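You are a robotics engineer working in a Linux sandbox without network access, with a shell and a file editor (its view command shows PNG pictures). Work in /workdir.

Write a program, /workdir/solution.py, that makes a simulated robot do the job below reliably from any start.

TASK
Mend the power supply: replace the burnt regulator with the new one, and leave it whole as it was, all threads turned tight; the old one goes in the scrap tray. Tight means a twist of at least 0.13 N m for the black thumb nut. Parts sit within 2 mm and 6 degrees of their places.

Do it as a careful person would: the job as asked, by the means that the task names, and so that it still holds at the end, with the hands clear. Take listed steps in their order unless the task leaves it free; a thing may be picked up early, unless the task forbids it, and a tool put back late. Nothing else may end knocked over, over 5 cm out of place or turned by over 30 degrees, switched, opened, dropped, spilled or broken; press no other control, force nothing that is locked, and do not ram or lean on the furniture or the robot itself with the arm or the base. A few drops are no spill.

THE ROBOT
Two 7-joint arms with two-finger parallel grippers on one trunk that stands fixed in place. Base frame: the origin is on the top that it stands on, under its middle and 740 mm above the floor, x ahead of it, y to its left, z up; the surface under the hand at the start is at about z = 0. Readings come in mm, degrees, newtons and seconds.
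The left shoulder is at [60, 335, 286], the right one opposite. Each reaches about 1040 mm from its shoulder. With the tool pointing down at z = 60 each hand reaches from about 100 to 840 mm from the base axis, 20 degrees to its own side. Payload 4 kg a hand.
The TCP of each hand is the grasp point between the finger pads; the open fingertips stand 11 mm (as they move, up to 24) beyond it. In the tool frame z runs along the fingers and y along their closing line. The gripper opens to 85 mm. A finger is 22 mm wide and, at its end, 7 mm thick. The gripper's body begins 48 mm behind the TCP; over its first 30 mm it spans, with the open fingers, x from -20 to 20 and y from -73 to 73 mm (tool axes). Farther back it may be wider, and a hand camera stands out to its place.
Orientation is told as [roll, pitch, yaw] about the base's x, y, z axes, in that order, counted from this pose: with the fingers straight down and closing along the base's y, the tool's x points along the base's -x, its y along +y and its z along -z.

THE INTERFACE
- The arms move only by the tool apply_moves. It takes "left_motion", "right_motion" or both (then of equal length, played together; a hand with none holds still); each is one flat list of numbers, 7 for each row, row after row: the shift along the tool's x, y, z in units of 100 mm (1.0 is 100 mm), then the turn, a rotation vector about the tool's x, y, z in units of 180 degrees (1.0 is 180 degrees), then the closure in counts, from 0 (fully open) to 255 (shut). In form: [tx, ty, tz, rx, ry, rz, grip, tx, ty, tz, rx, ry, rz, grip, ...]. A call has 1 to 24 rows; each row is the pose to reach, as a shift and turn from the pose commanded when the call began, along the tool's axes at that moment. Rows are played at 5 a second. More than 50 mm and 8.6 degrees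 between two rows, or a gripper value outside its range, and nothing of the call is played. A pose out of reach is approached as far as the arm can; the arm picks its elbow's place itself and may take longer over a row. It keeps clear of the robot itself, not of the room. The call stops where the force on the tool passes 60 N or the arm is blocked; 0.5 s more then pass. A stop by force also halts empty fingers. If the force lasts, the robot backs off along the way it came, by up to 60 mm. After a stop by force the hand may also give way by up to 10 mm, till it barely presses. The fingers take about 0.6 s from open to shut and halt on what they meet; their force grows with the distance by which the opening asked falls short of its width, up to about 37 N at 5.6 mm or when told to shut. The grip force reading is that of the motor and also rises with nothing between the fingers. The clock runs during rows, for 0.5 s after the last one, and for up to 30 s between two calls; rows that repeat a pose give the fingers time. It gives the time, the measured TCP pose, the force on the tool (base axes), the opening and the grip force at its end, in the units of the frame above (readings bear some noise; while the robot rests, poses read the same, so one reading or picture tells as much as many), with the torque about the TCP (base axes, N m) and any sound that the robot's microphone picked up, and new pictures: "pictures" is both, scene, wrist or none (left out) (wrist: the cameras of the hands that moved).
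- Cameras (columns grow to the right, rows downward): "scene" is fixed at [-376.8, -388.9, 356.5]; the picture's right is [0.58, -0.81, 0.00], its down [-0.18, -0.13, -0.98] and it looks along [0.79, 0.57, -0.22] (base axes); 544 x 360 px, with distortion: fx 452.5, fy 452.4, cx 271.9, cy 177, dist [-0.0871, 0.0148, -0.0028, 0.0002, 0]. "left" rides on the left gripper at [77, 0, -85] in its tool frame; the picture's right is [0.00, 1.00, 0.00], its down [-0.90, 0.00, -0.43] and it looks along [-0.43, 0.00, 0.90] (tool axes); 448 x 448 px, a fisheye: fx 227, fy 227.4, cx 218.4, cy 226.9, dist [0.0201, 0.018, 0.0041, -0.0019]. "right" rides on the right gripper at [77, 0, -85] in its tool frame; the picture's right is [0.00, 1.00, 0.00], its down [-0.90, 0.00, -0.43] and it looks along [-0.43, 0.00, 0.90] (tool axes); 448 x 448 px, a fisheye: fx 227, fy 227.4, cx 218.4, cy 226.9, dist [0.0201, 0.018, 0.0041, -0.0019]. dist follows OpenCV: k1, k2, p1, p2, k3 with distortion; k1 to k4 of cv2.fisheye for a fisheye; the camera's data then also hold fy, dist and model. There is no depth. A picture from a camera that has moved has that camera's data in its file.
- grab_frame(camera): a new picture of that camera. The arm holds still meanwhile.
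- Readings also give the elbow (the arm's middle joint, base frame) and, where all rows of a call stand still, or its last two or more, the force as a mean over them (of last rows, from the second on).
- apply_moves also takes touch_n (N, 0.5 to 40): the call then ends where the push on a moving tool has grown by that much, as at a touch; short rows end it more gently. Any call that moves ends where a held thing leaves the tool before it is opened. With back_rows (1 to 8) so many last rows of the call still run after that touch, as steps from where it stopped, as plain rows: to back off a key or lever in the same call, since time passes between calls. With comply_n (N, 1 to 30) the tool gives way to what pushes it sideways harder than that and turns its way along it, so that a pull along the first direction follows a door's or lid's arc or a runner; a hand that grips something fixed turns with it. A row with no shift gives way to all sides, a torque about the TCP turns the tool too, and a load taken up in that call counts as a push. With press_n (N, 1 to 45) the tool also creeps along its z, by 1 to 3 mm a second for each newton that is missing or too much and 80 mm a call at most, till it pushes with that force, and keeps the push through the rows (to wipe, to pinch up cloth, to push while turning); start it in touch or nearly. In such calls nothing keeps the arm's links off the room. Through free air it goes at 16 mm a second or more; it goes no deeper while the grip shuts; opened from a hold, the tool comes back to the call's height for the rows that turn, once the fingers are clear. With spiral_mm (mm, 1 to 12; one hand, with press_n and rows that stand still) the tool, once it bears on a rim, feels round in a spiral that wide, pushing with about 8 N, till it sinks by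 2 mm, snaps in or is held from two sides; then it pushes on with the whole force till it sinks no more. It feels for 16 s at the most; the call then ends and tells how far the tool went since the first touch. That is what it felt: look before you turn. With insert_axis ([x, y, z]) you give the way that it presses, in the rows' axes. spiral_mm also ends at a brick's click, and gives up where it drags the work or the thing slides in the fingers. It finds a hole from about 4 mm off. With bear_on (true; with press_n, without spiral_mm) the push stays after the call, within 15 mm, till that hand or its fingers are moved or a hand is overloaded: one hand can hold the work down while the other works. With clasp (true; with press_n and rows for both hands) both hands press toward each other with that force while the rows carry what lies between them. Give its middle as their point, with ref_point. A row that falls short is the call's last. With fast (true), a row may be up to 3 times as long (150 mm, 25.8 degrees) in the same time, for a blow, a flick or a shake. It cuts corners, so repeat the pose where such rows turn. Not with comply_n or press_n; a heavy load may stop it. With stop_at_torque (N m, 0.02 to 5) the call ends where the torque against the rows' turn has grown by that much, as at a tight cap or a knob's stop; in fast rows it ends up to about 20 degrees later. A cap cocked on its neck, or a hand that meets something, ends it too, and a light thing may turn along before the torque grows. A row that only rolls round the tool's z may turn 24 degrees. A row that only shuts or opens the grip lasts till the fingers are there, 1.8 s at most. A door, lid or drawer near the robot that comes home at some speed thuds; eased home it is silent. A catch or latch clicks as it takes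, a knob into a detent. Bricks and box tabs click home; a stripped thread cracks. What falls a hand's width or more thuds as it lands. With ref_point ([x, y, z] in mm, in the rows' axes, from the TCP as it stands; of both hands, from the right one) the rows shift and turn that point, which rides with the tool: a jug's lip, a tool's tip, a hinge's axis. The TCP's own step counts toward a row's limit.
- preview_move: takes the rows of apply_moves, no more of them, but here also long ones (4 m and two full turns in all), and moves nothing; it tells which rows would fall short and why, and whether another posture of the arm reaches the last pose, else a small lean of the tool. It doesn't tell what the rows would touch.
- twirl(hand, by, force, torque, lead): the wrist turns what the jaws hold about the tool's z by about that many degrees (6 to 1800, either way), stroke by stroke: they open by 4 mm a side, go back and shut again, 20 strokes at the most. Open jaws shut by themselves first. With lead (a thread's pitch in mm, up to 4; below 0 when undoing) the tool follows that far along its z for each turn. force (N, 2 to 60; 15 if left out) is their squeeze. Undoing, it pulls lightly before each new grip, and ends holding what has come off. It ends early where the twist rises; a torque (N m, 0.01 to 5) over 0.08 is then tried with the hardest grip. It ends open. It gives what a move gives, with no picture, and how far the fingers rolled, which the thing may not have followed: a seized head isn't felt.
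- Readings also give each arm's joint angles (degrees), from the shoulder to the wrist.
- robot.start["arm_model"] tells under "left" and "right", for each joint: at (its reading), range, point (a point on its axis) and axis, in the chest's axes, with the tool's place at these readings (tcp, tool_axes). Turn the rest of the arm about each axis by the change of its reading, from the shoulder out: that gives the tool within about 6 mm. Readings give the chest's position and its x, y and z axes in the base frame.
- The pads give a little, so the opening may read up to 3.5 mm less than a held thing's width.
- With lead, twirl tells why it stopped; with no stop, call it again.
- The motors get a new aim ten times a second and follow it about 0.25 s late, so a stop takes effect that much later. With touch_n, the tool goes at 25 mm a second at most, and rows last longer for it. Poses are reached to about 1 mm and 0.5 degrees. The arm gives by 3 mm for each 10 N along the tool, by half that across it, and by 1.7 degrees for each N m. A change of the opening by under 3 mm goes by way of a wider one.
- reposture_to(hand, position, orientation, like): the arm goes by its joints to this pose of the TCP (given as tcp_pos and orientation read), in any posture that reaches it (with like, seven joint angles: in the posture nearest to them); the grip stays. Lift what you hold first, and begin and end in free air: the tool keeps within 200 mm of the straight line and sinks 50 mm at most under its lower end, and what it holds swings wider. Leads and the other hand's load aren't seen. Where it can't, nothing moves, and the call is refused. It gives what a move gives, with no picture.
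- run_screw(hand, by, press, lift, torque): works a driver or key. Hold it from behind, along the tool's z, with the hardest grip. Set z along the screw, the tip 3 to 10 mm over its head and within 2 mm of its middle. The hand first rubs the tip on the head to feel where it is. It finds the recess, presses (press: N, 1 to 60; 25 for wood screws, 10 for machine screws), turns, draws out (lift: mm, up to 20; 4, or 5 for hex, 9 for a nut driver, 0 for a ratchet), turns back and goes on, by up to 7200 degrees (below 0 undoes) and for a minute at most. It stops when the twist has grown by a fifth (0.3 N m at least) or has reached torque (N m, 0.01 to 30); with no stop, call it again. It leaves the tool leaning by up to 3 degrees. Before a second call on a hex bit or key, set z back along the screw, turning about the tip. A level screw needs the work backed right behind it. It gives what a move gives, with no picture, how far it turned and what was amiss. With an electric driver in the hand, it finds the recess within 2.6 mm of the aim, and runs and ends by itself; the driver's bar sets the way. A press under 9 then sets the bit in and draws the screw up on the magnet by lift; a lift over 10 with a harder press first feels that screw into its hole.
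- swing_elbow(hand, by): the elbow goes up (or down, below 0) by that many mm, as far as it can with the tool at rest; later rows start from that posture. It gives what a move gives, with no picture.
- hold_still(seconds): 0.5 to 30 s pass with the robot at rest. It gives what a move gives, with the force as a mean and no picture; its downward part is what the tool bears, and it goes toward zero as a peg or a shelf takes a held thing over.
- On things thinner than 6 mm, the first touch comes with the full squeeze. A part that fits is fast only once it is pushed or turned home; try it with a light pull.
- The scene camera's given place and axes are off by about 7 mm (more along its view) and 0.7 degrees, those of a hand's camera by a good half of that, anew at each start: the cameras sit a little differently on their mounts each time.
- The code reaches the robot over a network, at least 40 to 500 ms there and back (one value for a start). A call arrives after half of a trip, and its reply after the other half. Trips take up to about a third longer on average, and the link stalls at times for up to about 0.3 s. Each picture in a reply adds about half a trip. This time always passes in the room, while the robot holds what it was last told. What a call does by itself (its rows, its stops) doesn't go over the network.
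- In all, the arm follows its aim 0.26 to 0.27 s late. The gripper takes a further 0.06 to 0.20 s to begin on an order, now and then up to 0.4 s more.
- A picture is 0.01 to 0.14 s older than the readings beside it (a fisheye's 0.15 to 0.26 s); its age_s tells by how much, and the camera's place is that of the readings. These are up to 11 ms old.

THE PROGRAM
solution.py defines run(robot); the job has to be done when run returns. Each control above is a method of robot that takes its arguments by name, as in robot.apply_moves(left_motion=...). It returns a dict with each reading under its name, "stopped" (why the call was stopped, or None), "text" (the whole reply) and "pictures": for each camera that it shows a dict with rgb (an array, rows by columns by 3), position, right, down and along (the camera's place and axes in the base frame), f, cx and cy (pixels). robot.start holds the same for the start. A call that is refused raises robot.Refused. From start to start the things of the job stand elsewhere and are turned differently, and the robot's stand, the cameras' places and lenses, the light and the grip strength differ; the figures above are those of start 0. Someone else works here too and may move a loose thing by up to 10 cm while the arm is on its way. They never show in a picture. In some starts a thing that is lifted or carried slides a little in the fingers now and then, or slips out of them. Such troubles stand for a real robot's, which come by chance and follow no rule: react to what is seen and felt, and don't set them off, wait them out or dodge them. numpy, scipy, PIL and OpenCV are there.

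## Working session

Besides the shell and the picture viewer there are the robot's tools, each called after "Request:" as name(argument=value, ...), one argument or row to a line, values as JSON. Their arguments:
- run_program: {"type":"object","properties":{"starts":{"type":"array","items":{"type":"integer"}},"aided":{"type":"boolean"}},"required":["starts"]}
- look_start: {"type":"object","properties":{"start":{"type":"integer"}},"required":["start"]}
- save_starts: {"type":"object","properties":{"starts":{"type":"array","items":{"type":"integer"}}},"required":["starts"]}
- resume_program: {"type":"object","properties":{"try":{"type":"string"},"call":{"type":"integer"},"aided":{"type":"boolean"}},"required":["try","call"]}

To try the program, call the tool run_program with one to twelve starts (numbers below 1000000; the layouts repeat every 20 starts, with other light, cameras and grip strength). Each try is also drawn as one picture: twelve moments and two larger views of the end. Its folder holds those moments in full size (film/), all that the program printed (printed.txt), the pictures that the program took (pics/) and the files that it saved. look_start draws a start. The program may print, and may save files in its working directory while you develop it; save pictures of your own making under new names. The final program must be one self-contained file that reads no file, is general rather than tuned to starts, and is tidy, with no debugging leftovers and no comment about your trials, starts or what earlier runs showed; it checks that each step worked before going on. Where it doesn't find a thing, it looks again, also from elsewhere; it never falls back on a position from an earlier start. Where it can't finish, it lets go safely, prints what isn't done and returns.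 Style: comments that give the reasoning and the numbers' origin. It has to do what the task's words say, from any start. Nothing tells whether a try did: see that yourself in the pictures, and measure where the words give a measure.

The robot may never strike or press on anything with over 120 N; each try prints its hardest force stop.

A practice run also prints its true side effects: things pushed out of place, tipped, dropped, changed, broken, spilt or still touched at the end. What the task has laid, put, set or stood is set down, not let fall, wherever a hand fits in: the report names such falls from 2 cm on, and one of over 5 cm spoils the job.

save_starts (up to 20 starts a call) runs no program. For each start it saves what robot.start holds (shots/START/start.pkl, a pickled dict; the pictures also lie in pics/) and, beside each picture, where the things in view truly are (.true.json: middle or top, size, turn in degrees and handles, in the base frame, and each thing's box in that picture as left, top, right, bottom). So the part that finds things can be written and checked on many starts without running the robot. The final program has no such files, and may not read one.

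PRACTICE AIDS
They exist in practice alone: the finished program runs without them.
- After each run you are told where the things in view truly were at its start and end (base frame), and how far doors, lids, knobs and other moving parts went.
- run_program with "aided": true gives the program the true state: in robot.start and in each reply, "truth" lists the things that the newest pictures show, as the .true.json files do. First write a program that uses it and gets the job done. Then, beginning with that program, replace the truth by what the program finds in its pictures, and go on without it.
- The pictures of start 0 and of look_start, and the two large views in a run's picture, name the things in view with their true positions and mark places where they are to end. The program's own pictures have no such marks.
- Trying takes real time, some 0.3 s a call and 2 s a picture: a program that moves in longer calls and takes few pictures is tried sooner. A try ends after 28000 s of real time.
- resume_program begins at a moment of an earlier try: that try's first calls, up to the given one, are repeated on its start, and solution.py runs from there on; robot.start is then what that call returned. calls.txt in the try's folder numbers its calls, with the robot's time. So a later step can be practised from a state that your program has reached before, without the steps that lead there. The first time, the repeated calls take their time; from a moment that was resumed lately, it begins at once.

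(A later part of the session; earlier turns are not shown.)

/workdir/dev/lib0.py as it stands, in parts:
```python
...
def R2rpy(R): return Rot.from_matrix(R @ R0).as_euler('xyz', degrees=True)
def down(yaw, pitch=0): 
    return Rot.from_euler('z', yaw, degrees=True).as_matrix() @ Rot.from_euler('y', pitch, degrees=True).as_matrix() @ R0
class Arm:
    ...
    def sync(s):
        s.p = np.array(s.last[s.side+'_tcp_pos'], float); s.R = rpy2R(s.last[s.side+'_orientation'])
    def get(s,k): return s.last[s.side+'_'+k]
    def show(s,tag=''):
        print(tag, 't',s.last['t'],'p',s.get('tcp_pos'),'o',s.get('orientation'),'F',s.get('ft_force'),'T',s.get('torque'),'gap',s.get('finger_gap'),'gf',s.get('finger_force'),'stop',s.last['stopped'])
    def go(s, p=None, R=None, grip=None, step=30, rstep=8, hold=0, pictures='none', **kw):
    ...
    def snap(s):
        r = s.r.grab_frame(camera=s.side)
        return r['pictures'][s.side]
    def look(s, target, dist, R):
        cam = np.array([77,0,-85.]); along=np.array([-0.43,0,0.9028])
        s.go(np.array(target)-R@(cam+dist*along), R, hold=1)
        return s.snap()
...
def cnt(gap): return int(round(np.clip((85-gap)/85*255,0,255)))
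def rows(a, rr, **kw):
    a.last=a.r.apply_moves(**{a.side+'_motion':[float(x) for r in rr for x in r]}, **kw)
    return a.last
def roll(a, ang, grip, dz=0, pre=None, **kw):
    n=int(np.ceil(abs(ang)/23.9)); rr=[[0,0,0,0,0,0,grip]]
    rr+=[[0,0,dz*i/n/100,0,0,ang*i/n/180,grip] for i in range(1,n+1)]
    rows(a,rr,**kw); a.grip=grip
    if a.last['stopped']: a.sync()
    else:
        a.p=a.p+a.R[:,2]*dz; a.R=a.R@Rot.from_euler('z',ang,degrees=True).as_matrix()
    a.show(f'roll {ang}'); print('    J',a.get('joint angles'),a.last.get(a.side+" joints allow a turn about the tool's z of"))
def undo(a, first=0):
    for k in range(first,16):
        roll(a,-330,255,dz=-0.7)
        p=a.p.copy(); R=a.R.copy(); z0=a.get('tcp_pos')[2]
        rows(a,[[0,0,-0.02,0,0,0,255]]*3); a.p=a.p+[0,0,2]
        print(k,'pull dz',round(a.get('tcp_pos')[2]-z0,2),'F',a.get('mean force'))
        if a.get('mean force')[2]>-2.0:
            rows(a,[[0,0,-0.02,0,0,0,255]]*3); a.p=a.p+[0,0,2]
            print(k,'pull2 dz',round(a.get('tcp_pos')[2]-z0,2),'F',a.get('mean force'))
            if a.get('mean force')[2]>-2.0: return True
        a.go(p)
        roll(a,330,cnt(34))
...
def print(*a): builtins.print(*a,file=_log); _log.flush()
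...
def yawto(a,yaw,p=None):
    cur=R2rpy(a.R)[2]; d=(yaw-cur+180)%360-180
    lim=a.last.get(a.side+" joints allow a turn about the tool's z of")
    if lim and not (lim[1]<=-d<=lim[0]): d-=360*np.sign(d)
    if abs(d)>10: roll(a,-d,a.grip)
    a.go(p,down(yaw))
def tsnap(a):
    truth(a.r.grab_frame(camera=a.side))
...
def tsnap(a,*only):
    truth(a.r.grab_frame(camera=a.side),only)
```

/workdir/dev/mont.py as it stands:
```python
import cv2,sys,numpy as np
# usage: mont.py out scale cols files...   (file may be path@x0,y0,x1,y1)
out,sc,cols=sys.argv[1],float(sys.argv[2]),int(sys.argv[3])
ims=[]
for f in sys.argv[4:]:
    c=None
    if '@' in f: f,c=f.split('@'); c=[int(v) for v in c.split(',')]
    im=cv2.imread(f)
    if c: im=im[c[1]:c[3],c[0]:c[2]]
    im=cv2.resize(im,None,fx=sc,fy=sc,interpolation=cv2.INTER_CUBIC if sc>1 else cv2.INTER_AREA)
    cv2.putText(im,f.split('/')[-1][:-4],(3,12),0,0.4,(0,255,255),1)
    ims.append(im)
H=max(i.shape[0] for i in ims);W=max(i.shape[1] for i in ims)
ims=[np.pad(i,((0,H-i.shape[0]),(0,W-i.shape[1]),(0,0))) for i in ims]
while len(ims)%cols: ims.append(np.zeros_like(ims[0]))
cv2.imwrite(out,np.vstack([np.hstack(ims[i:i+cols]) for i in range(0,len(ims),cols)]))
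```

```bash
cd /workdir; ls runs/010*/pics/*.png | tr '\n' ' '; cat runs/010*/log.txt | grep -v "    J\|^roll" | cut -c1-150 | head -70; tail -1 runs/010*/calls.txt
```

```text
runs/010_start0/pics/191_right.png runs/010_start0/pics/197_right.png runs/010_start0/pics/204_right.png runs/010_start0/pics/208_right.png runs/010_start0/pics/213_right.png runs/010_start0/pics/215_right.png runs/010_start0/pics/221_right.png runs/010_start0/pics/229_right.png runs/010_start0/pics/235_right.png runs/010_start0/pics/239_right.png runs/010_start0/pics/244_right.png runs/010_start0/pics/246_right.png grip fan t 294.5 p [289.7, 146.2, 107.5] o [-0.1, 0.1, -100.1] F [0.2, 0.8, 1.1] T [0.02, 0.02, 0.01] gap 49.9 gf 37.2 stop None
lift t 295.9 p [289.7, 146.2, 109.4] o [-0.1, 0.1, -100.1] F [-0.1, -0.6, -0.7] T [-0.01, 0.01, -0.01] gap 49.9 gf 36.9 stop None
[-0.01, -0.37, 0.02]
lift t 297.1 p [290.5, 146.6, 111.5] o [-0.1, 0.1, -100.1] F [0.0, -0.3, -0.5] T [0.02, 0.03, -0.03] gap 49.9 gf 36.5 stop None
[0.13, 0.02, 0.06]
lift t 298.3 p [290.3, 146.7, 114.3] o [-0.1, 0.1, -100.1] F [-0.7, 0.1, 0.6] T [-0.02, 0.03, -0.02] gap 49.9 gf 37.3 stop None
[0.32, -0.02, -0.15]
lift t 299.5 p [289.9, 146.4, 119.3] o [-0.1, 0.1, -100.1] F [0.3, 0.0, 0.0] T [-0.01, 0.02, -0.02] gap 49.9 gf 36.4 stop None
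[0.24, -0.01, -0.13]
     T heat sink [290.0, 148.0, 76.0] [78.0, 50.0, 28.0] -100.0 0 [62.0, 90.0] 
     T cooling fan [292.0, 150.0, 165.0] [50.0, 50.0, 15.0] -100.0 0 [157.0, 173.0] 
set t 307.5 p [328.3, -229.6, 24.6] o [0.1, -0.1, -100.1] F [-0.1, -0.1, -0.4] T [-0.03, 0.04, -0.01] gap 49.9 gf 36.6 stop stopped in row 6 (right ha
     T cooling fan [330.0, -228.0, 8.0] [50.0, 50.0, 15.0] -100.0 0 [0.0, 15.0] 
grip sink t 332.2 p [291.2, 146.3, 89.8] o [-0.5, 0.3, -99.7] F [-3.9, 0.3, 2.1] T [-0.03, 0.13, -0.07] gap 49.9 gf 36.4 stop None
lift t 333.5 p [291.2, 146.3, 89.9] o [-0.5, 0.3, -99.7] F [-2.8, -0.1, -0.5] T [-0.01, 0.08, -0.03] gap 49.9 gf 36.6 stop None
[-3.4, 0.87, -1.03]
lift t 334.7 p [290.9, 146.3, 91.6] o [-0.4, 0.2, -99.7] F [-2.9, -0.6, -1.8] T [-0.01, 0.04, 0.01] gap 49.9 gf 36.4 stop None
[-2.6, 0.1, -1.71]
lift t 335.9 p [290.8, 146.4, 94.7] o [-0.4, 0.2, -99.7] F [-2.8, -0.1, -2.9] T [-0.01, 0.04, 0.0] gap 49.9 gf 36.1 stop None
[-2.92, -0.48, -1.86]
lift t 337.1 p [290.9, 146.6, 100.1] o [-0.3, 0.2, -99.7] F [-1.5, -1.5, -3.3] T [-0.04, 0.09, 0.06] gap 49.9 gf 37.0 stop None
[-2.05, -0.87, -1.97]
lift t 338.4 p [292.5, 145.8, 111.3] o [-0.1, 0.4, -99.8] F [-0.7, 0.6, -0.5] T [0.01, 0.0, 0.0] gap 49.9 gf 36.4 stop None
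[-0.11, -0.17, -0.83]
     T heat sink [291.0, 148.0, 167.0] [78.0, 50.0, 28.0] -100.0 0 [153.0, 181.0] 
     T burnt regulator [291.0, 147.0, 55.0] [40.0, 36.0, 14.0] -100.0 0 [48.0, 62.0] 
set t 348.1 p [211.0, -208.1, 105.8] o [-0.4, -0.2, -99.8] F [-1.3, 0.2, -1.1] T [0.01, 0.01, 0.02] gap 49.9 gf 36.7 stop None
     T heat sink [210.0, -205.0, 14.0] [78.0, 50.0, 28.0] -102.0 0 [0.0, 28.0] 
206 367.4 s apply_moves
```

```bash
cd /workdir; python3 dev/mont.py pics/a.png 2.2 3 runs/010_start0/pics/{208,213,215,239,244,246}_right.png@90,90,350,330 runs/010_start0/pics/{197,229,204}_right.png@90,150,350,390
```

```text
(no output)
```

View /workdir/pics/a.png

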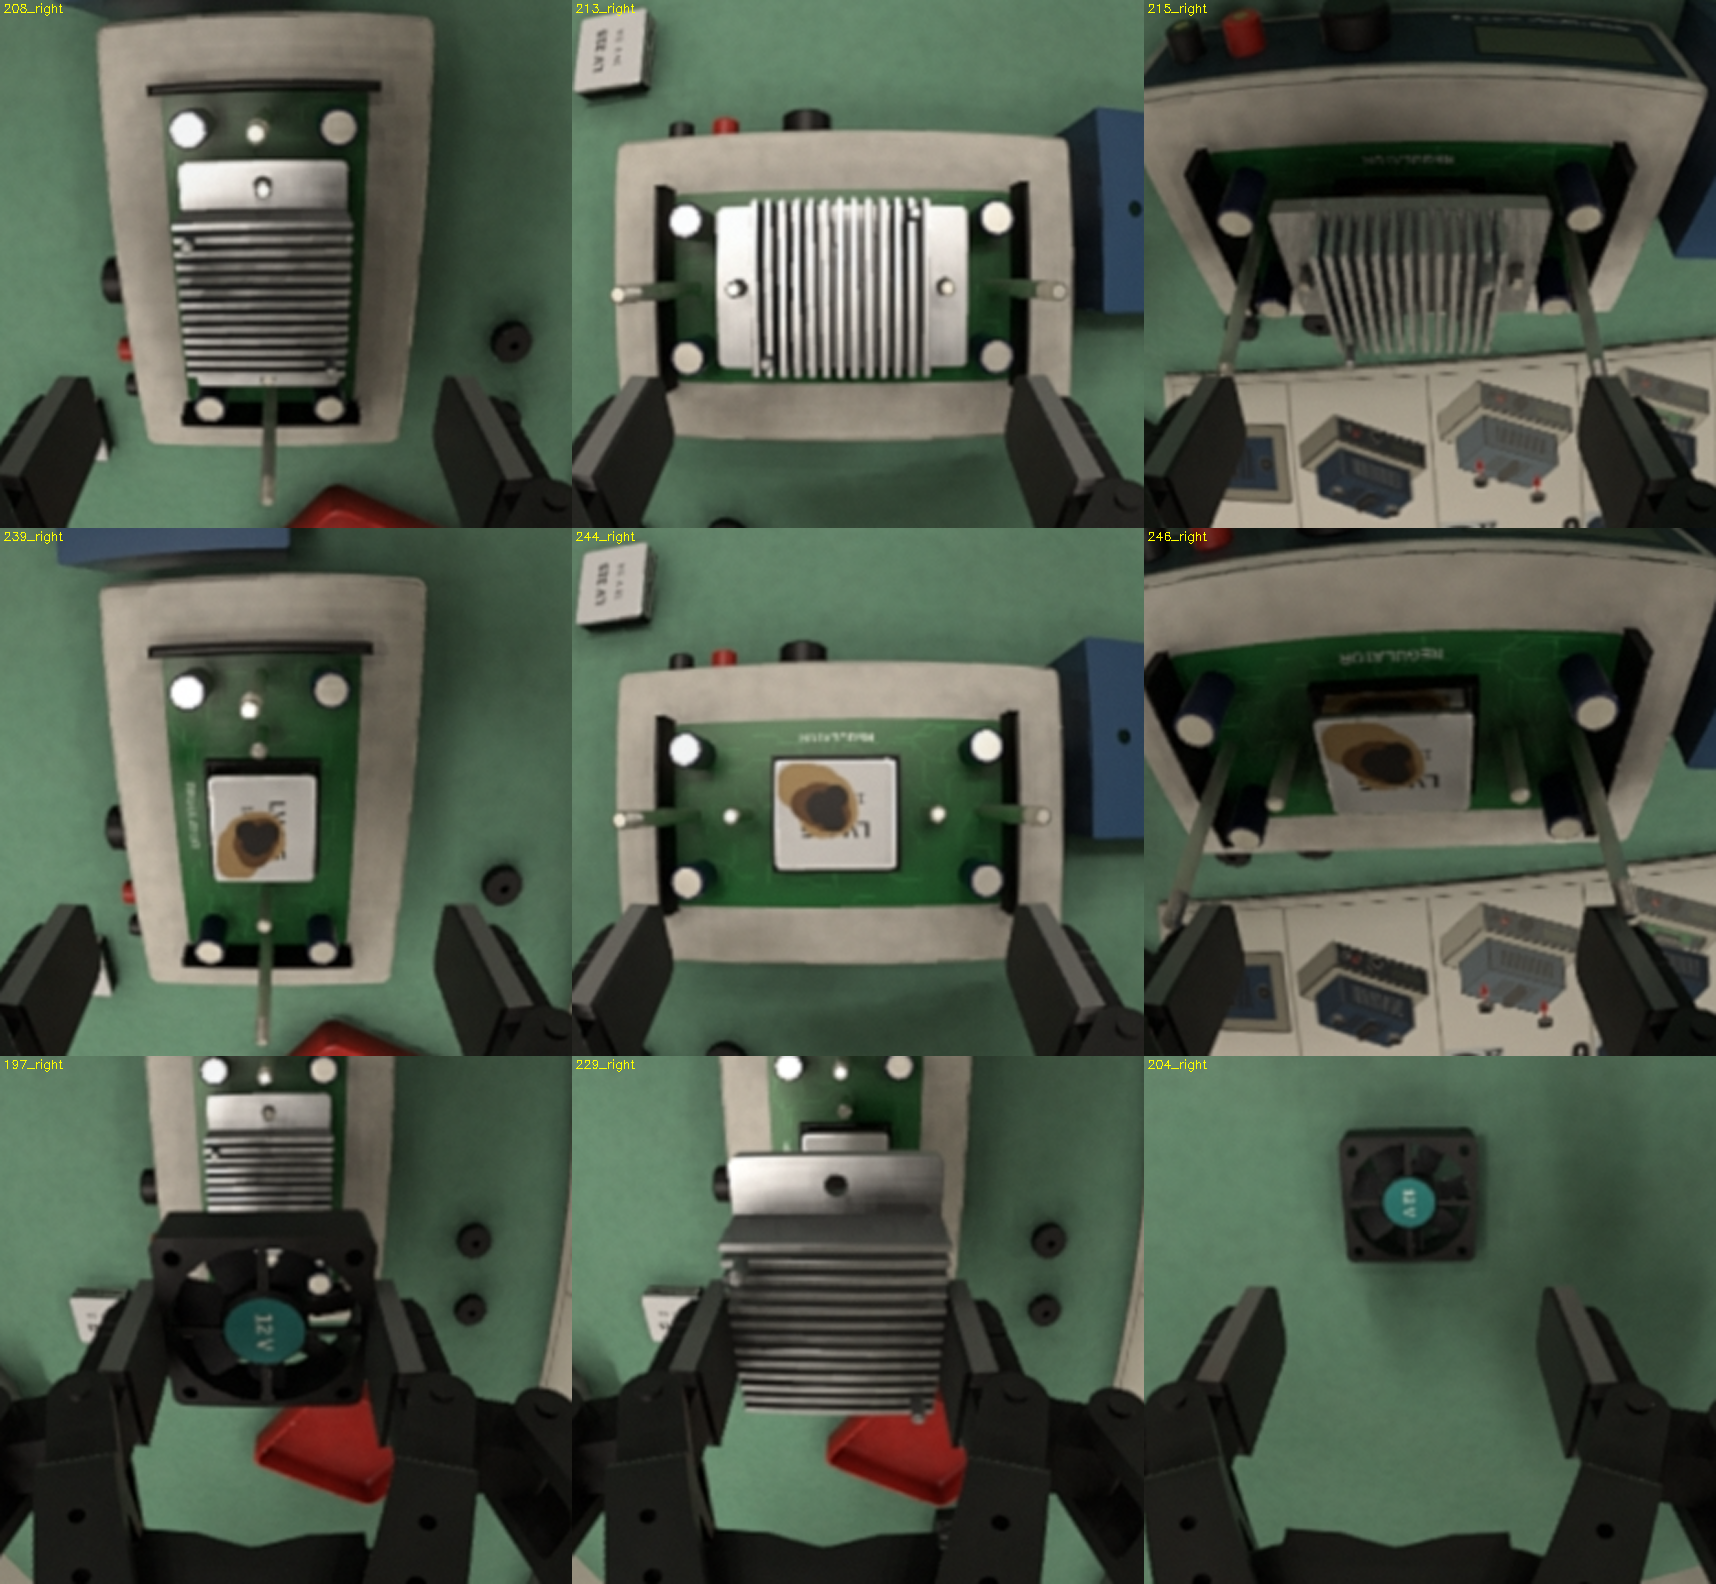

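```bash
cd /workdir
cat > dev/e7.py <<'EOF'
def pv(a,p,R):
    d=a.R.T@(np.array(p,float)-a.p); w=Rot.from_matrix(a.R.T@R).as_rotvec(degrees=True)
    r=a.r.preview_move(**{a.side+'_motion':[float(x) for x in [*(d/100),*(w/180),a.grip]]})
    print('PV',p,R2rpy(R).round(),{k:v for k,v in r.items() if k not in('truth','pictures','text')}); print('   ',r['text'])
def put(a,xy,z,dz,gap,tag):
    a.go([*xy,z+dz+5],hold=1); a.show(tag+' hover'); tsnap(a,tag)
    a.go([*xy,z-4],step=2,touch_n=4); a.show(tag+' down')
    print('   expected z',z)
def run(robot):
    a = Arm(robot,'right')
    c=np.array([290.7,147.3])
    a.p=np.array([290.4,147.5,201.3]); a.R=down(-100); a.grip=0
    pv(a,[210,-210,24],down(-100)); pv(a,[71,-80,24],down(-100)); pv(a,[16,160,30],down(-100)); pv(a,[330,-230,24],down(-100)); pv(a,[330,-230,24],down(30))
    a.go([*c,106],grip=cnt(66),hold=1); a.go(grip=255)
    a.go([*c,180])
    a.go([330,-230,180]); a.go([330,-230,30]); a.go([330,-230,10],step=2,touch_n=4); a.show('set')
    a.go(grip=cnt(66)); a.go([330,-230,180]); a.go([*c,180])
    a.go([*c,88],hold=1); a.go(grip=255); a.go([*c,115],step=5); a.go([*c,180])
    a.go([410,-160,180]); a.go([410,-160,33]); a.go([410,-160,10],step=2,touch_n=4); a.show('set')
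    a.go(grip=cnt(66)); a.go([410,-160,100]); tsnap(a,'sink','fan')
    a.go([410,-160,180]); a.go([*c,180],grip=cnt(52))
    a.go([*c,78],hold=1); a.go(grip=255); a.show('grip burnt'); a.snap()
    for z in (80,82,85,90):
        a.go([*c,z],hold=2); a.show('lift'); print(a.get('mean force'))
    a.go([*c,180]); tsnap(a,'burnt')
    a.go([307,-84,180]); a.go([307,-84,40]); a.go([307,-84,20],step=2,touch_n=4); a.show('set burnt')
    a.go(grip=cnt(48)); a.go([307,-84,120]); tsnap(a,'burnt')
    a.go([307,-84,180]); a.go([*c,180],grip=0)
    a.look([*c,50],170,down(-100)); yawto(a,-10); a.look([*c,50],160,down(-10,22)); a.look([*c,55],150,down(-10,-30))
    a.go([*c,180],down(-10)); yawto(a,-100); yawto(a,171)
    a.go([160,57,180],grip=cnt(56)); a.go([160,57,80]); a.snap(); a.go([160,57,30],hold=1); a.show('at new'); a.go(grip=255); a.show('grip new')
    a.go([160,57,180]); yawto(a,-100); a.go([*c,180]); tsnap(a,'regulator')
EOF
cat dev/lib0.py dev/e7.py > solution.py
```

```text
(no output)
```

Request:
resume_program(
  try="runs/009_start0",
  call=149,
  aided=true,
)

```text
start 0: the program ran to its end; ended at 378 s after 66 calls; force stops 0; side effects: supply regulator is still touched; picture: runs/011_start0/film.png
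truly, at the start (base frame, mm): power supply case middle [285.0, 149.0, 55.0], turned -100.0 degrees; regulator middle [160.0, 57.0, 7.0], turned 171.0 degrees; supply cover middle [290.0, 148.0, 84.0], turned -100.0 degrees; black thumb nut middle [299.0, 199.0, 109.0], turned -100.0 degrees; black thumb nut middle [282.0, 96.0, 109.0], turned -100.0 degrees; scrap tray top [307.0, -84.0, 4.0], turned -44.0 degrees; oscilloscope scale knob middle [574.0, 531.0, 115.0], turned to 0.0 degrees (shut 0.0, open 270.0); oscilloscope time knob middle [576.0, 489.0, 115.0], turned to 0.0 degrees (shut 0.0, open 270.0); oscilloscope level knob middle [575.0, 511.0, 72.0], turned to 0.0 degrees (shut 0.0, open 270.0); scrap tray middle [307.0, -84.0, 13.0], turned -44.0 degrees; fifth socket switch middle [756.0, 435.0, 337.0], turned to -7.0 degrees (shut -7.0, open 7.0); power supply leaflet middle [565.0, 116.0, 133.0], turned -93.0 degrees; sixth socket switch middle [756.0, 405.0, 337.0], turned to 7.0 degrees (shut -7.0, open 7.0); oscilloscope middle [644.0, 620.0, 80.0], turned -87.0 degrees; oscilloscope power button middle [569.0, 741.0, 19.0], slid to -0.0 (shut 0.0, open 2.0); tool box lid middle [613.0, -380.0, 167.0], turned to -0.0 degrees (shut 0.0, open 105.0)
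truly, at the end (base frame, mm): power supply case middle [285.0, 148.0, 55.0], turned -100.0 degrees; regulator middle [292.0, 146.0, 151.0], turned -100.0 degrees; heat sink middle [410.0, -160.0, 14.0], turned -100.0 degrees; cooling fan middle [329.0, -231.0, 8.0], turned -100.0 degrees; supply cover middle [289.0, 310.0, 36.0], turned -100.0 degrees; black thumb nut middle [401.0, 70.0, 6.0], turned 52.0 degrees; black thumb nut middle [398.0, 19.0, 6.0], turned 53.0 degrees; burnt regulator middle [309.0, -84.0, 11.0], turned -100.0 degrees; scrap tray top [307.0, -84.0, 4.0], turned -44.0 degrees; oscilloscope scale knob middle [574.0, 531.0, 115.0], turned to 0.0 degrees (shut 0.0, open 270.0); oscilloscope time knob middle [576.0, 489.0, 115.0], turned to 0.0 degrees (shut 0.0, open 270.0); oscilloscope level knob middle [575.0, 511.0, 72.0], turned to 0.0 degrees (shut 0.0, open 270.0); power supply leaflet middle [565.0, 116.0, 133.0], turned -93.0 degrees; scrap tray middle [307.0, -84.0, 13.0], turned -44.0 degrees; fifth socket switch middle [756.0, 435.0, 337.0], turned to -7.0 degrees (shut -7.0, open 7.0); sixth socket switch middle [756.0, 405.0, 337.0], turned to 7.0 degrees (shut -7.0, open 7.0)
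truly, parts that move: oscilloscope scale knob turns from 0 (shut) to 270 (open) degrees: 0 at the start, 0 to 0 on the way, 0 at the end; oscilloscope time knob turns from 0 (shut) to 270 (open) degrees: 0 at the start, 0 to 0 on the way, 0 at the end; oscilloscope level knob turns from 0 (shut) to 270 (open) degrees: 0 at the start, 0 to 0 on the way, 0 at the end; fifth socket switch turns from -7 (shut) to 7 (open) degrees: -7 at the start, -7 to -7 on the way, -7 at the end; sixth socket switch turns from -7 (shut) to 7 (open) degrees: 7 at the start, 7 to 7 on the way, 7 at the end; oscilloscope power button slides from 0 (shut) to 2 (open) mm: -0 at the start, -0 to -0 on the way, -0 at the end; tool box lid turns from 0 (shut) to 105 (open) degrees: -0 at the start, -0 to -0 on the way, -0 at the end
```

```bash
cd /workdir; ls runs/011*/pics/*.png | cut -d/ -f4| tr '\n' ' '; cat runs/011*/log.txt | grep -v "    J\|^roll" | cut -c1-700 | head -70; tail -2 runs/011*/calls.txt
```

```text
215_right.png 220_right.png 226_right.png 233_right.png 237_right.png 241_right.png 243_right.png 252_right.png 259_right.png PV [210, -210, 24] [   0.    0. -100.] {'stopped': None, 'right hand would fall short': 'row 1 (row 1: joint 4 at its end (1 is at the shoulder); short by 56.0 mm and 0.0 degrees; no clear posture reaches the last pose from here; it does with the tool turned by [3.0, 15.0, 0.0] degrees about the base axes)'}
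    right hand would fall short: row 1 (row 1: joint 4 at its end (1 is at the shoulder); short by 56.0 mm and 0.0 degrees; no clear posture reaches the last pose from here; it does with the tool turned by [3.0, 15.0, 0.0] degrees about the base axes)
PV [71, -80, 24] [   0.    0. -100.] {'stopped': None, 'every row is in reach': ''}
    every row is in reach
PV [16, 160, 30] [   0.    0. -100.] {'stopped': None, 'every row is in reach': ''}
    every row is in reach
PV [330, -230, 24] [   0.    0. -100.] {'stopped': None, 'every row is in reach': ''}
    every row is in reach
PV [330, -230, 24] [ 0.  0. 30.] {'stopped': None, 'every row is in reach': ''}
    every row is in reach
set t 303.0 p [328.0, -230.9, 23.5] o [0.1, 0.0, -100.1] F [-0.8, 1.2, -0.4] T [0.02, 0.02, 0.01] gap 49.9 gf 36.6 stop stopped in row 6 (right hand): the force on the tool changed by as much as was asked; the commanded pose now lies on the row's line, as far along as the tool got
set t 322.0 p [410.0, -158.3, 26.1] o [-0.1, 0.0, -100.0] F [1.2, 0.5, -0.5] T [0.06, 0.01, 0.03] gap 50.1 gf 36.6 stop stopped in row 6 (right hand): the force on the tool changed by as much as was asked; the commanded pose now lies on the row's line, as far along as the tool got
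     T heat sink [410.0, -160.0, 14.0] [78.0, 50.0, 28.0] -100.0 0 [0.0, 28.0] 
     T cooling fan [329.0, -231.0, 8.0] [50.0, 50.0, 15.0] -100.0 0 [0.0, 15.0] 
grip burnt t 331.7 p [290.9, 147.0, 77.6] o [-0.2, 0.1, -100.0] F [0.1, 0.1, 0.1] T [0.02, 0.04, 0.02] gap 35.9 gf 37.3 stop None
lift t 333.1 p [291.0, 146.8, 79.0] o [-0.4, 0.0, -99.9] F [-2.9, 0.6, -1.2] T [0.0, 0.09, 0.03] gap 35.9 gf 36.9 stop None
[-2.6, -0.21, -1.1]
lift t 334.3 p [291.1, 146.8, 80.6] o [-0.4, 0.0, -99.8] F [-2.0, 0.6, -1.7] T [0.0, 0.08, 0.07] gap 35.9 gf 37.0 stop None
[-2.24, 0.29, -1.17]
lift t 335.5 p [292.6, 147.0, 84.7] o [-0.1, 0.1, -100.0] F [0.4, -0.5, -0.2] T [0.0, -0.02, -0.01] gap 35.9 gf 37.0 stop None
[0.22, -0.43, -0.11]
lift t 336.9 p [292.8, 147.3, 89.1] o [-0.1, 0.1, -100.0] F [-0.3, -0.6, -0.6] T [0.02, 0.01, -0.01] gap 35.9 gf 37.0 stop None
[0.09, -0.03, -0.22]
     T burnt regulator [291.0, 146.0, 158.0] [40.0, 36.0, 14.0] -100.0 0 [151.0, 165.0] 
set burnt t 344.0 p [308.7, -84.6, 33.6] o [-0.2, 0.1, -100.0] F [0.5, -0.5, 1.3] T [0.02, 0.03, -0.03] gap 35.9 gf 36.5 stop stopped in row 6 (right hand): the force on the tool changed by as much as was asked; the commanded pose now lies on the row's line, as far along as the tool got
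     T burnt regulator [309.0, -84.0, 11.0] [40.0, 36.0, 14.0] -100.0 0 [4.0, 18.0] 
at new t 369.9 p [159.2, 58.3, 29.3] o [0.0, 0.3, 170.7] F [-0.3, 0.1, -0.6] T [-0.01, 0.0, -0.01] gap 56.5 gf 0.0 stop None
grip new t 371.6 p [159.1, 58.2, 29.6] o [0.0, 0.3, 170.7] F [-0.3, 0.1, 0.0] T [-0.01, -0.02, 0.01] gap 36.0 gf 37.1 stop None
     T regulator [292.0, 146.0, 151.0] [40.0, 36.0, 14.0] -100.0 2 [143.0, 159.0] 
     T burnt regulator [309.0, -84.0, 11.0] [40.0, 36.0, 14.0] -100.0 0 [4.0, 18.0] 
214 378.0 s apply_moves
215 378.1 s grab_frame
```

```bash
cd /workdir; cat >> dev/lib0.py <<'EOF'
def extra(r): return [l for l in r['text'].split('\n') if not l.startswith(('left','right','chest','t:'))]
def show(s,tag=''):
    print(tag, 't',s.last['t'],'p',s.get('tcp_pos'),'o',s.get('orientation'),'F',s.last.get(s.side+'_mean force',s.get('ft_force')),'T',s.get('torque'),'gap',s.get('finger_gap'),(s.last['stopped'] or '')[:60])
Arm.show=show
def touch(a,z,n=4,step=2):
    p=a.p.copy(); R=a.R.copy(); a.go([p[0],p[1],z],step=step,touch_n=n)
    a.p=np.array([p[0],p[1],a.get('tcp_pos')[2] if a.last['stopped'] else z]); a.R=R
def centre(a,p,n=4,tol=0.45):
    p=np.array(p,float); a.go(p,hold=1)
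    for i in range(n):
        e=p-np.array(a.get('tcp_pos')); e[2]=0
        print('    err',e.round(2))
        if np.linalg.norm(e)<tol: break
        a.go(a.p+0.8*e)
def insert(a,xy,z,depth,tag):
    centre(a,[*xy,z+depth+3]); tsnap(a,tag)
    touch(a,z-4); a.show(f'{tag} down (seat {z})')
    if a.get('tcp_pos')[2]>z+1.5:
        r=rows(a,[[0,0,0,0,0,0,a.grip]]*3,press_n=10,spiral_mm=4); a.sync(); a.show('spiral'); print(extra(r))
    tsnap(a,tag,'case')
EOF
cat > dev/e8.py <<'EOF'
def run(robot):
    a = Arm(robot,'right')
    c=np.array([290.7,147.3]); a.R=down(-99.8); a.grip=255
    insert(a,c+[-0.3,0.3],77.6,6,'regulator')
    a.go(grip=cnt(52)); a.go([*c,180]); tsnap(a,'regulator')
    a.go([410,-160,180],grip=cnt(66)); centre(a,[410,-160,26]); a.go(grip=255); a.show('grip'); a.go([410,-160,180]); a.go([*c,180])
    insert(a,c+[1.5,1.5],88,18,'sink')
    a.go(grip=cnt(66)); a.go([*c,180]); tsnap(a,'sink')
    a.go([329,-231,180]); centre(a,[329,-231,23]); a.go(grip=255); a.show('grip'); a.go([329,-231,180]); a.go([*c,180])
    insert(a,c,106,7,'fan')
    a.go(grip=cnt(66)); a.go([*c,200]); tsnap(a,'fan')
    yawto(a,170.2); a.go([289.3,310,200],grip=cnt(36)); centre(a,[289.3,310,81.5]); a.go(grip=255); a.show('grip'); a.go([289.3,310,210]); a.go([*c,210]); a.snap()
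    centre(a,[*c,195]); touch(a,145,step=4); a.show('cover skirt')
    insert(a,c,129.5,10,'cover')
    a.go(grip=cnt(36)); a.go([*c,200]); tsnap(a,'cover')
    a.go([398,19,200]); roll(a,-200,a.grip); centre(a,[398.4,19,26]); a.go(grip=255); a.show('grip'); a.go([398,19,200]); a.go([281.8,96,200]); a.show()
    print(a.last.get("right joints allow a turn about the tool's z of"))
    centre(a,[281.8,96,139]); tsnap(a,'nut'); touch(a,125); a.show('nut down'); tsnap(a,'nut')
    for k in range(9):
        p=a.p.copy(); R=a.R.copy()
        roll(a,330,255,dz=(2 if k==0 else 0.7),stop_at_torque=0.2); print(extra(a.last)); tsnap(a,'nut')
        if a.last['stopped']: break
        roll(a,-330,cnt(34),dz=-1 if k==0 else 0)
    a.go()
EOF
cat dev/lib0.py dev/e8.py > solution.py
```

```text
(no output)
```

Request:
resume_program(
  try="runs/011_start0",
  call=214,
  aided=true,
)

```text
start 0: the program ran to its end; ended at 594 s after 114 calls; force stops 0; side effects: supply nut2 is still touched; picture: runs/012_start0/film.png
truly, at the start (base frame, mm): power supply case middle [285.0, 149.0, 55.0], turned -100.0 degrees; regulator middle [160.0, 57.0, 7.0], turned 171.0 degrees; supply cover middle [290.0, 148.0, 84.0], turned -100.0 degrees; black thumb nut middle [299.0, 199.0, 109.0], turned -100.0 degrees; black thumb nut middle [282.0, 96.0, 109.0], turned -100.0 degrees; scrap tray top [307.0, -84.0, 4.0], turned -44.0 degrees; oscilloscope scale knob middle [574.0, 531.0, 115.0], turned to 0.0 degrees (shut 0.0, open 270.0); oscilloscope time knob middle [576.0, 489.0, 115.0], turned to 0.0 degrees (shut 0.0, open 270.0); oscilloscope level knob middle [575.0, 511.0, 72.0], turned to 0.0 degrees (shut 0.0, open 270.0); scrap tray middle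 [307.0, -84.0, 13.0], turned -44.0 degrees; fifth socket switch middle [756.0, 435.0, 337.0], turned to -7.0 degrees (shut -7.0, open 7.0); power supply leaflet middle [565.0, 116.0, 133.0], turned -93.0 degrees; sixth socket switch middle [756.0, 405.0, 337.0], turned to 7.0 degrees (shut -7.0, open 7.0); oscilloscope middle [644.0, 620.0, 80.0], turned -87.0 degrees; oscilloscope power button middle [569.0, 741.0, 19.0], slid to -0.0 (shut 0.0, open 2.0); tool box lid middle [613.0, -380.0, 167.0], turned to -0.0 degrees (shut 0.0, open 105.0)
truly, at the end (base frame, mm): power supply case middle [284.0, 148.0, 55.0], turned -101.0 degrees; regulator middle [290.0, 147.0, 55.0], turned -100.0 degrees; heat sink middle [290.0, 147.0, 76.0], turned -100.0 degrees; cooling fan middle [290.0, 147.0, 91.0], turned -100.0 degrees; supply cover middle [290.0, 147.0, 84.0], turned -100.0 degrees; black thumb nut middle [401.0, 70.0, 6.0], turned 52.0 degrees; black thumb nut middle [280.0, 96.0, 109.0], turned -8.0 degrees; burnt regulator middle [308.0, -86.0, 11.0], turned -100.0 degrees; scrap tray top [307.0, -84.0, 4.0], turned -44.0 degrees; scrap tray middle [307.0, -84.0, 13.0], turned -44.0 degrees; oscilloscope scale knob middle [574.0, 531.0, 115.0], turned to 0.0 degrees (shut 0.0, open 270.0); oscilloscope time knob middle [576.0, 489.0, 115.0], turned to 0.0 degrees (shut 0.0, open 270.0); oscilloscope level knob middle [575.0, 511.0, 72.0], turned to 0.0 degrees (shut 0.0, open 270.0); power supply leaflet middle [565.0, 116.0, 133.0], turned -93.0 degrees; oscilloscope middle [644.0, 620.0, 80.0], turned -87.0 degrees
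truly, parts that move: oscilloscope scale knob turns from 0 (shut) to 270 (open) degrees: 0 at the start, 0 to 0 on the way, 0 at the end; oscilloscope time knob turns from 0 (shut) to 270 (open) degrees: 0 at the start, 0 to 0 on the way, 0 at the end; oscilloscope level knob turns from 0 (shut) to 270 (open) degrees: 0 at the start, 0 to 0 on the way, 0 at the end; fifth socket switch turns from -7 (shut) to 7 (open) degrees: -7 at the start, -7 to -7 on the way, -7 at the end; sixth socket switch turns from -7 (shut) to 7 (open) degrees: 7 at the start, 7 to 7 on the way, 7 at the end; oscilloscope power button slides from 0 (shut) to 2 (open) mm: -0 at the start, -0 to -0 on the way, -0 at the end; tool box lid turns from 0 (shut) to 105 (open) degrees: -0 at the start, -0 to -0 on the way, -0 at the end
```

```bash
cd /workdir; ls runs/012*/pics/*.png | cut -d/ -f4| tr '\n' ' '; cat runs/012*/log.txt | grep -v "    J\|^roll -330\|burnt\|^\[\]" | sed 's/\[172.0, 124.0, 110.0\]//; s/\[22.0, 22.0, 12.0\]//; s/\.0\b//g' | cut -c1-400 | head -130; tail -2 runs/012*/calls.txt
```

```text
266_right.png 269_right.png 272_right.png 288_right.png 291_right.png 295_right.png 306_right.png 310_right.png 313_right.png 324_right.png 336_right.png 339_right.png 342_right.png 356_right.png 358_right.png 360_right.png 363_right.png 367_right.png 370_right.png 374_right.png 377_right.png 380_right.png     err [-0.8  0.1  0. ]
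    err [ 0.1 -0.8  0. ]
    err [1. 0. 0.]
    err [0.1 0.7 0. ]
     T regulator [291, 149, 63] [40, 36, 14] -100 0 [56, 71] 
regulator down (seat 77.6) t 384.3 p [289.9, 149.7, 84.1] o [0.3, -0.1, -100.2] F [0.4, -0.1, 1] T [0.01, 0, -0.03] gap 36 stopped in row 5 (right hand): the force on the tool changed
spiral t 389 p [291.2, 146.7, 78.8] o [0, 0.2, -99.6] F [-0.25, -0.2, 6.92] T [-0.01, 0, 0.03] gap 36 stopped in row 3 (right hand): it sank and bears again, or i
['the right tool went since the first touch: [1.3, -2.4, -5]', 'stopped in row 3 (right hand): it sank and bears again, or is held from two sides; the commanded pose is now the measured one']
     T power supply case [285, 148, 55]  -100 0 [0, 110] 
     T regulator [291, 147, 55] [40, 36, 14] -100 0 [48, 62] 
     T regulator [291, 147, 55] [40, 36, 14] -100 0 [48, 62] 
    err [-0.5 -1.1  0. ]
    err [-0.5  0.4  0. ]
    err [-0.5  0.3  0. ]
    err [ 0.7 -0.2  0. ]
grip t 401.8 p [410.3, -161, 26] o [-0.1, 0.1, -99.6] F [-0.31, -0.1, 0.05] T [0.02, 0.04, 0.02] gap 50 
    err [-1.8  1.7  0. ]
    err [ 0.7 -0.7  0. ]
    err [ 0.5 -0.7  0. ]
    err [ 0.4 -0.5  0. ]
     T heat sink [292, 150, 97] [78, 50, 28] -100 0 [83, 111] 
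sink down (seat 88) t 413.5 p [291.7, 149.5, 99.8] o [-0.1, 0.1, -99.6] F [0.5, 0.3, -0.4] T [0.02, 0, -0.01] gap 50 stopped in row 8 (right hand): the force on the tool changed
spiral t 419.4 p [290.7, 146.7, 87.9] o [-0.3, 0.2, -99.8] F [0.06, -0.35, 5.78] T [0.03, 0.01, 0] gap 50 stopped in row 3 (right hand): it sank and bears again, or i
['the right tool went since the first touch: [-0.9, -2.5, -12]', 'stopped in row 3 (right hand): it sank and bears again, or is held from two sides; the commanded pose is now the measured one']
     T power supply case [285, 148, 55]  -100 0 [0, 110] 
     T heat sink [291, 148, 76] [78, 50, 28] -100 0 [62, 90] 
     T heat sink [291, 148, 76] [78, 50, 28] -100 0 [62, 90] 
    err [-0.7 -0.1  0. ]
    err [-0.8 -0.1  0. ]
    err [0.4 0.6 0. ]
    err [-0.7 -0.1  0. ]
grip t 432.4 p [328.7, -230, 23.9] o [-0.3, 0.2, -99.7] F [-0.78, -0.08, 1.92] T [-0.01, 0, 0.04] gap 50.1 
    err [0.2 0.  0. ]
     T cooling fan [290, 147, 94] [50, 50, 15] -100 2 [86, 103] 
fan down (seat 106) t 440.6 p [290.6, 147.3, 113.4] o [-0.2, 0.1, -99.8] F [1.2, 1.7, 1.3] T [-0.02, -0.1, -0.01] gap 50.1 stopped in row 4 (right hand): the force on the tool changed
spiral t 457.8 p [289.8, 148.3, 112.7] o [0.7, -0.4, -99.9] F [0.89, 0.14, 7.75] T [-0.44, -0.27, -0.04] gap 50.1 
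['the right tool went since the first touch: [-0.8, 1, -0.3]']
     T power supply case [285, 148, 55]  -100 0 [0, 110] 
     T cooling fan [290, 147, 90] [50, 50, 15] -100 1 [82, 99] 
     T cooling fan [290, 147, 91] [50, 50, 15] -100 0 [83, 98] 
roll 89.90000000000003 t 463.9 p [284.4, 149.2, 194.4] o [0.2, -0.3, 170.8] F [-0.3, -0.2, 0.2] T [-0.01, -0.03, 0] gap 66.1 
    err [11.1 -4.   0. ]
    err [ 2.3 -1.   0. ]
    err [ 0.3 -0.7  0. ]
    err [-0.2  0.2  0. ]
grip t 472.6 p [290, 309.6, 79.7] o [-0.5, -1, 170.7] F [0.04, -0.92, 1.84] T [-0.02, 0.01, -0.08] gap 11.9 
    err [ 5.3 -4.2  0. ]
    err [ 0.9 -0.2  0. ]
    err [ 0.9 -0.2  0. ]
    err [0.1 0.6 0. ]
cover skirt t 485.6 p [289.2, 147.6, 141.3] o [-0.6, -0.9, 170.8] F [-0.1, -0.7, 0.3] T [-0.01, -0.1, 0.02] gap 11.9 
    err [ 6.6 -3.4  0. ]
    err [ 3.3 -0.6  0. ]
    err [-0.5 -0.3  0. ]
    err [0.2 0.  0. ]
     T supply cover [290, 148, 95] [132, 76, 72] -100 1 [59, 132] 
cover down (seat 129.5) t 490.6 p [290.3, 146.9, 138.4] o [-0.7, -0.7, 170.5] F [2.1, -1.7, -0.4] T [-0.08, -0.12, 0] gap 11.9 stopped in row 3 (right hand): the force on the tool changed
spiral t 493.3 p [291.8, 147.6, 127.6] o [0.1, -1.6, 170.2] F [1.72, -1.66, 2.72] T [-0.01, 0.01, -0.03] gap 11.9 stopped in row 3 (right hand): it sank and bears again, or i
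['the right tool went since the first touch: [0.7, 0.5, -7.7]', 'stopped in row 3 (right hand): it sank and bears again, or is held from two sides; the commanded pose is now the measured one']
     T power supply case [285, 148, 55]  -100 0 [0, 110] 
     T supply cover [291, 148, 84] [132, 76, 72] -100 0 [48, 120] 
     T supply cover [291, 148, 84] [132, 76, 72] -100 0 [48, 120] 
roll -200 t 501.3 p [398.5, 19, 200.1] o [0.8, 1.6, 10.3] F [-0.2, -0.6, -0.5] T [0, 0.02, 0.02] gap 36.4 
    err [-1.6 -0.7  0. ]
    err [-0.1  0.2  0. ]
grip t 505.1 p [398.5, 19.4, 24.4] o [0.7, 1.6, 10.2] F [-0.26, 0.07, 1.25] T [0, -0.05, 0] gap 22 
 t 508.7 p [281.2, 93.6, 200.2] o [0.6, 1.5, 10.2] F [-0.3, 0.3, -0.5] T [-0.03, 0.03, -0.02] gap 22 
[360, -100]
    err [0.6 1.9 0. ]
    err [-0.7  0.   0. ]
    err [-0.7  0.1  0. ]
    err [ 0.2 -0.9  0. ]
     T black thumb nut [401, 70, 6]  52 0 [0, 12] 
     T black thumb nut [281, 96, 121]  53 2 [114, 127] 
nut down t 515.1 p [280.9, 96.6, 134.2] o [0.7, 1.7, 10.2] F [-0.2, -0.4, 0.8] T [-0.03, -0.03, 0.01] gap 22 stopped in row 5 (right hand): the force on the tool changed
     T black thumb nut [401, 70, 6]  52 0 [0, 12] 
     T black thumb nut [281, 97, 116]  53 2 [110, 123] 
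roll 330 t 520.6 p [280.2, 95.4, 130.9] o [1.4, 1, 40.1] F [0.1, -5.9, -5.6] T [-0.09, 0.03, 0.01] gap 22 
     T black thumb nut [401, 70, 6]  52 0 [0, 12] 
     T black thumb nut [280, 96, 113]  79 0 [107, 119] 
roll 330 t 532.7 p [280.9, 95.9, 132.3] o [1.4, 1.1, 40.1] F [-3.1, -3.4, -0.1] T [-0.11, -0.02, 0] gap 21.9 
     T black thumb nut [401, 70, 6]  52 0 [0, 12] 
     T black thumb nut [280, 96, 112]  108 0 [106, 118] 
roll 330 t 545.2 p [280.7, 95.8, 131] o [1, 1.1, 40] F [-4.3, -7.6, 0.4] T [-0.17, 0.09, 0.04] gap 21.8 
     T black thumb nut [401, 70, 6]  52 0 [0, 12] 
     T black thumb nut [280, 96, 112]  141 0 [106, 118] 
roll 330 t 557.4 p [281.1, 96, 130.5] o [1.2, 1.2, 40.3] F [-1.9, -5.5, 0.8] T [-0.01, 0.17, 0.05] gap 21.7 
     T black thumb nut [401, 70, 6]  52 0 [0, 12] 
     T black thumb nut [280, 96, 111]  168 0 [105, 117] 
roll 330 t 569.5 p [281.3, 95.8, 129.8] o [1.3, 1.1, 40] F [-3.2, -6.1, -0.1] T [0.01, 0.06, 0.03] gap 21.7 
     T black thumb nut [401, 70, 6]  52 0 [0, 12] 
     T black thumb nut [280, 96, 110]  -163 0 [104, 116] 
roll 330 t 581.4 p [281, 95.6, 129.8] o [1.2, 1.1, 40] F [-1.8, -6.8, -0.1] T [-0.21, 0.02, 0.04] gap 21.7 
     T black thumb nut [401, 70, 6]  52 0 [0, 12] 
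     T black thumb nut [280, 96, 109]  -131 0 [103, 115] 
roll 330 t 592.8 p [279.8, 96.3, 129.3] o [0.7, -1.4, 138.2] F [-0.5, -0.4, 0.1] T [-0.1, 0.03, -0.15] gap 21.4 stopped in row 12 (right hand): the torque grew by the amoun
['stopped in row 12 (right hand): the torque grew by the amount asked; the commanded pose is now the measured one']
     T black thumb nut [401, 70, 6]  52 0 [0, 12] 
     T black thumb nut [280, 96, 109]  -8 0 [103, 115] 
327 592.8 s grab_frame
328 593.7 s apply_moves
```

```bash
cd /workdir
cat > dev/geo.py <<'EOF'
import numpy as np, cv2, json
from scipy.spatial.transform import Rotation as Rot
def load(f):
    d=json.load(open(f.replace('.png','.json'))); d['rgb']=cv2.imread(f)[:,:,::-1].copy(); return d
def proj(pic,P,m=np.zeros(6)):
    A=np.array([pic['right'],pic['down'],pic['along']]).T
    pos=np.array(pic['position'])+A@m[:3]; A=A@Rot.from_rotvec(m[3:],degrees=True).as_matrix()
    c=(P-pos)@A; r=np.hypot(c[...,0],c[...,1])+1e-9; t=np.arctan2(r,c[...,2]); k=pic['dist']; t2=t*t
    s=t*(1+t2*(k[0]+t2*(k[1]+t2*(k[2]+t2*k[3]))))/r
    return np.stack([pic['f']*s*c[...,0]+pic['cx'],pic['fy']*s*c[...,1]+pic['cy']],-1)
def ortho(pic,x,y,yaw,z,hx,hy,res,m=np.zeros(6),grid=10):
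    u,v=np.meshgrid(np.arange(-hx,hx,res),np.arange(hy,-hy,-res)); c,s=np.cos(np.radians(yaw)),np.sin(np.radians(yaw))
    P=np.stack([x+c*u-s*v,y+s*u+c*v,np.full_like(u,z)],-1); q=proj(pic,P,m).astype(np.float32)
    im=cv2.remap(pic['rgb'],q[...,0],q[...,1],cv2.INTER_CUBIC)[:,:,::-1]
    im=(255*(im/255.)**0.7).astype(np.uint8).copy()
    if grid:
        for a in range(-int(hx//grid)*grid,int(hx),grid):
            for b in range(-int(hy//grid)*grid,int(hy),grid):
                cv2.circle(im,(int(round((a+hx)/res)),int(round((hy-b)/res))),1,(0,0,255) if a and b else (0,255,255),-1)
    return im
EOF
python3 - <<'EOF'
import sys; sys.path.insert(0,'dev')
from geo import *
from scipy.optimize import least_squares
import glob
for f in sorted(glob.glob('runs/011_start0/pics/*.png'))+sorted(glob.glob('runs/012_start0/pics/*.png')):
    d=load(f); print(f[5:8],f[-13:-10],d['position'],np.round(d['along'],2))
EOF
python3 dev/mont.py pics/a.png 2.2 3 runs/011_start0/pics/{237,241,243}_right.png@90,90,350,330 runs/012_start0/pics/{266,306,356}_right.png@90,150,350,390  runs/012_start0/pics/{324,336,288}_right.png@90,150,350,390
```

```text
011 215 [423.4, -85.2, 187.1] [-0.08 -0.42 -0.9 ]
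011 220 [305.2, 222.1, 163.9] [-0.08 -0.42 -0.9 ]
011 226 [305.0, 221.0, 266.4] [-0.08 -0.42 -0.9 ]
011 233 [320.7, -8.8, 206.0] [-0.08 -0.42 -0.9 ]
011 237 [303.4, 218.4, 203.7] [-0.07 -0.42 -0.9 ]
011 241 [279.4, 148.5, 215.9] [ 0.06  0.   -1.  ]
011 243 [169.1, 169.7, 140.2] [ 0.81 -0.14 -0.56]
011 252 [236.2, 46.5, 164.4] [-0.42  0.07 -0.9 ]
011 259 [306.1, 221.4, 263.7] [-0.07 -0.43 -0.9 ]
012 266 [304.5, 224.0, 173.3] [-0.07 -0.43 -0.9 ]
012 269 [304.6, 222.0, 165.2] [-0.07 -0.42 -0.9 ]
012 272 [302.9, 223.2, 264.6] [-0.07 -0.42 -0.9 ]
012 288 [305.4, 224.4, 195.3] [-0.07 -0.42 -0.9 ]
012 291 [305.0, 221.8, 174.0] [-0.08 -0.42 -0.9 ]
012 295 [305.9, 221.8, 268.1] [-0.08 -0.42 -0.9 ]
012 306 [304.8, 222.3, 202.8] [-0.08 -0.42 -0.9 ]
012 310 [302.6, 224.4, 198.3] [-0.06 -0.43 -0.9 ]
012 313 [295.7, 222.3, 281.3] [-0.07 -0.42 -0.9 ]
012 324 [363.6, 139.0, 289.4] [-0.44  0.08 -0.89]
012 336 [367.9, 133.2, 224.2] [-0.43  0.08 -0.9 ]
012 339 [370.5, 133.8, 211.3] [-0.45  0.08 -0.89]
012 342 [367.6, 132.7, 284.3] [-0.45  0.08 -0.89]
012 356 [208.8, 81.6, 226.9] [ 0.4   0.08 -0.91]
012 358 [208.6, 82.0, 222.4] [ 0.4   0.08 -0.91]
012 360 [224.8, 45.0, 217.9] [ 0.3   0.28 -0.91]
012 363 [225.5, 45.3, 219.6] [ 0.3   0.28 -0.91]
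012 367 [224.9, 46.2, 218.4] [ 0.31  0.28 -0.91]
012 370 [225.6, 45.7, 218.2] [ 0.3   0.28 -0.91]
012 374 [225.8, 45.6, 217.2] [ 0.3   0.28 -0.91]
012 377 [225.4, 45.6, 217.3] [ 0.3   0.28 -0.91]
012 380 [340.2, 44.2, 213.2] [-0.35  0.29 -0.89]
```

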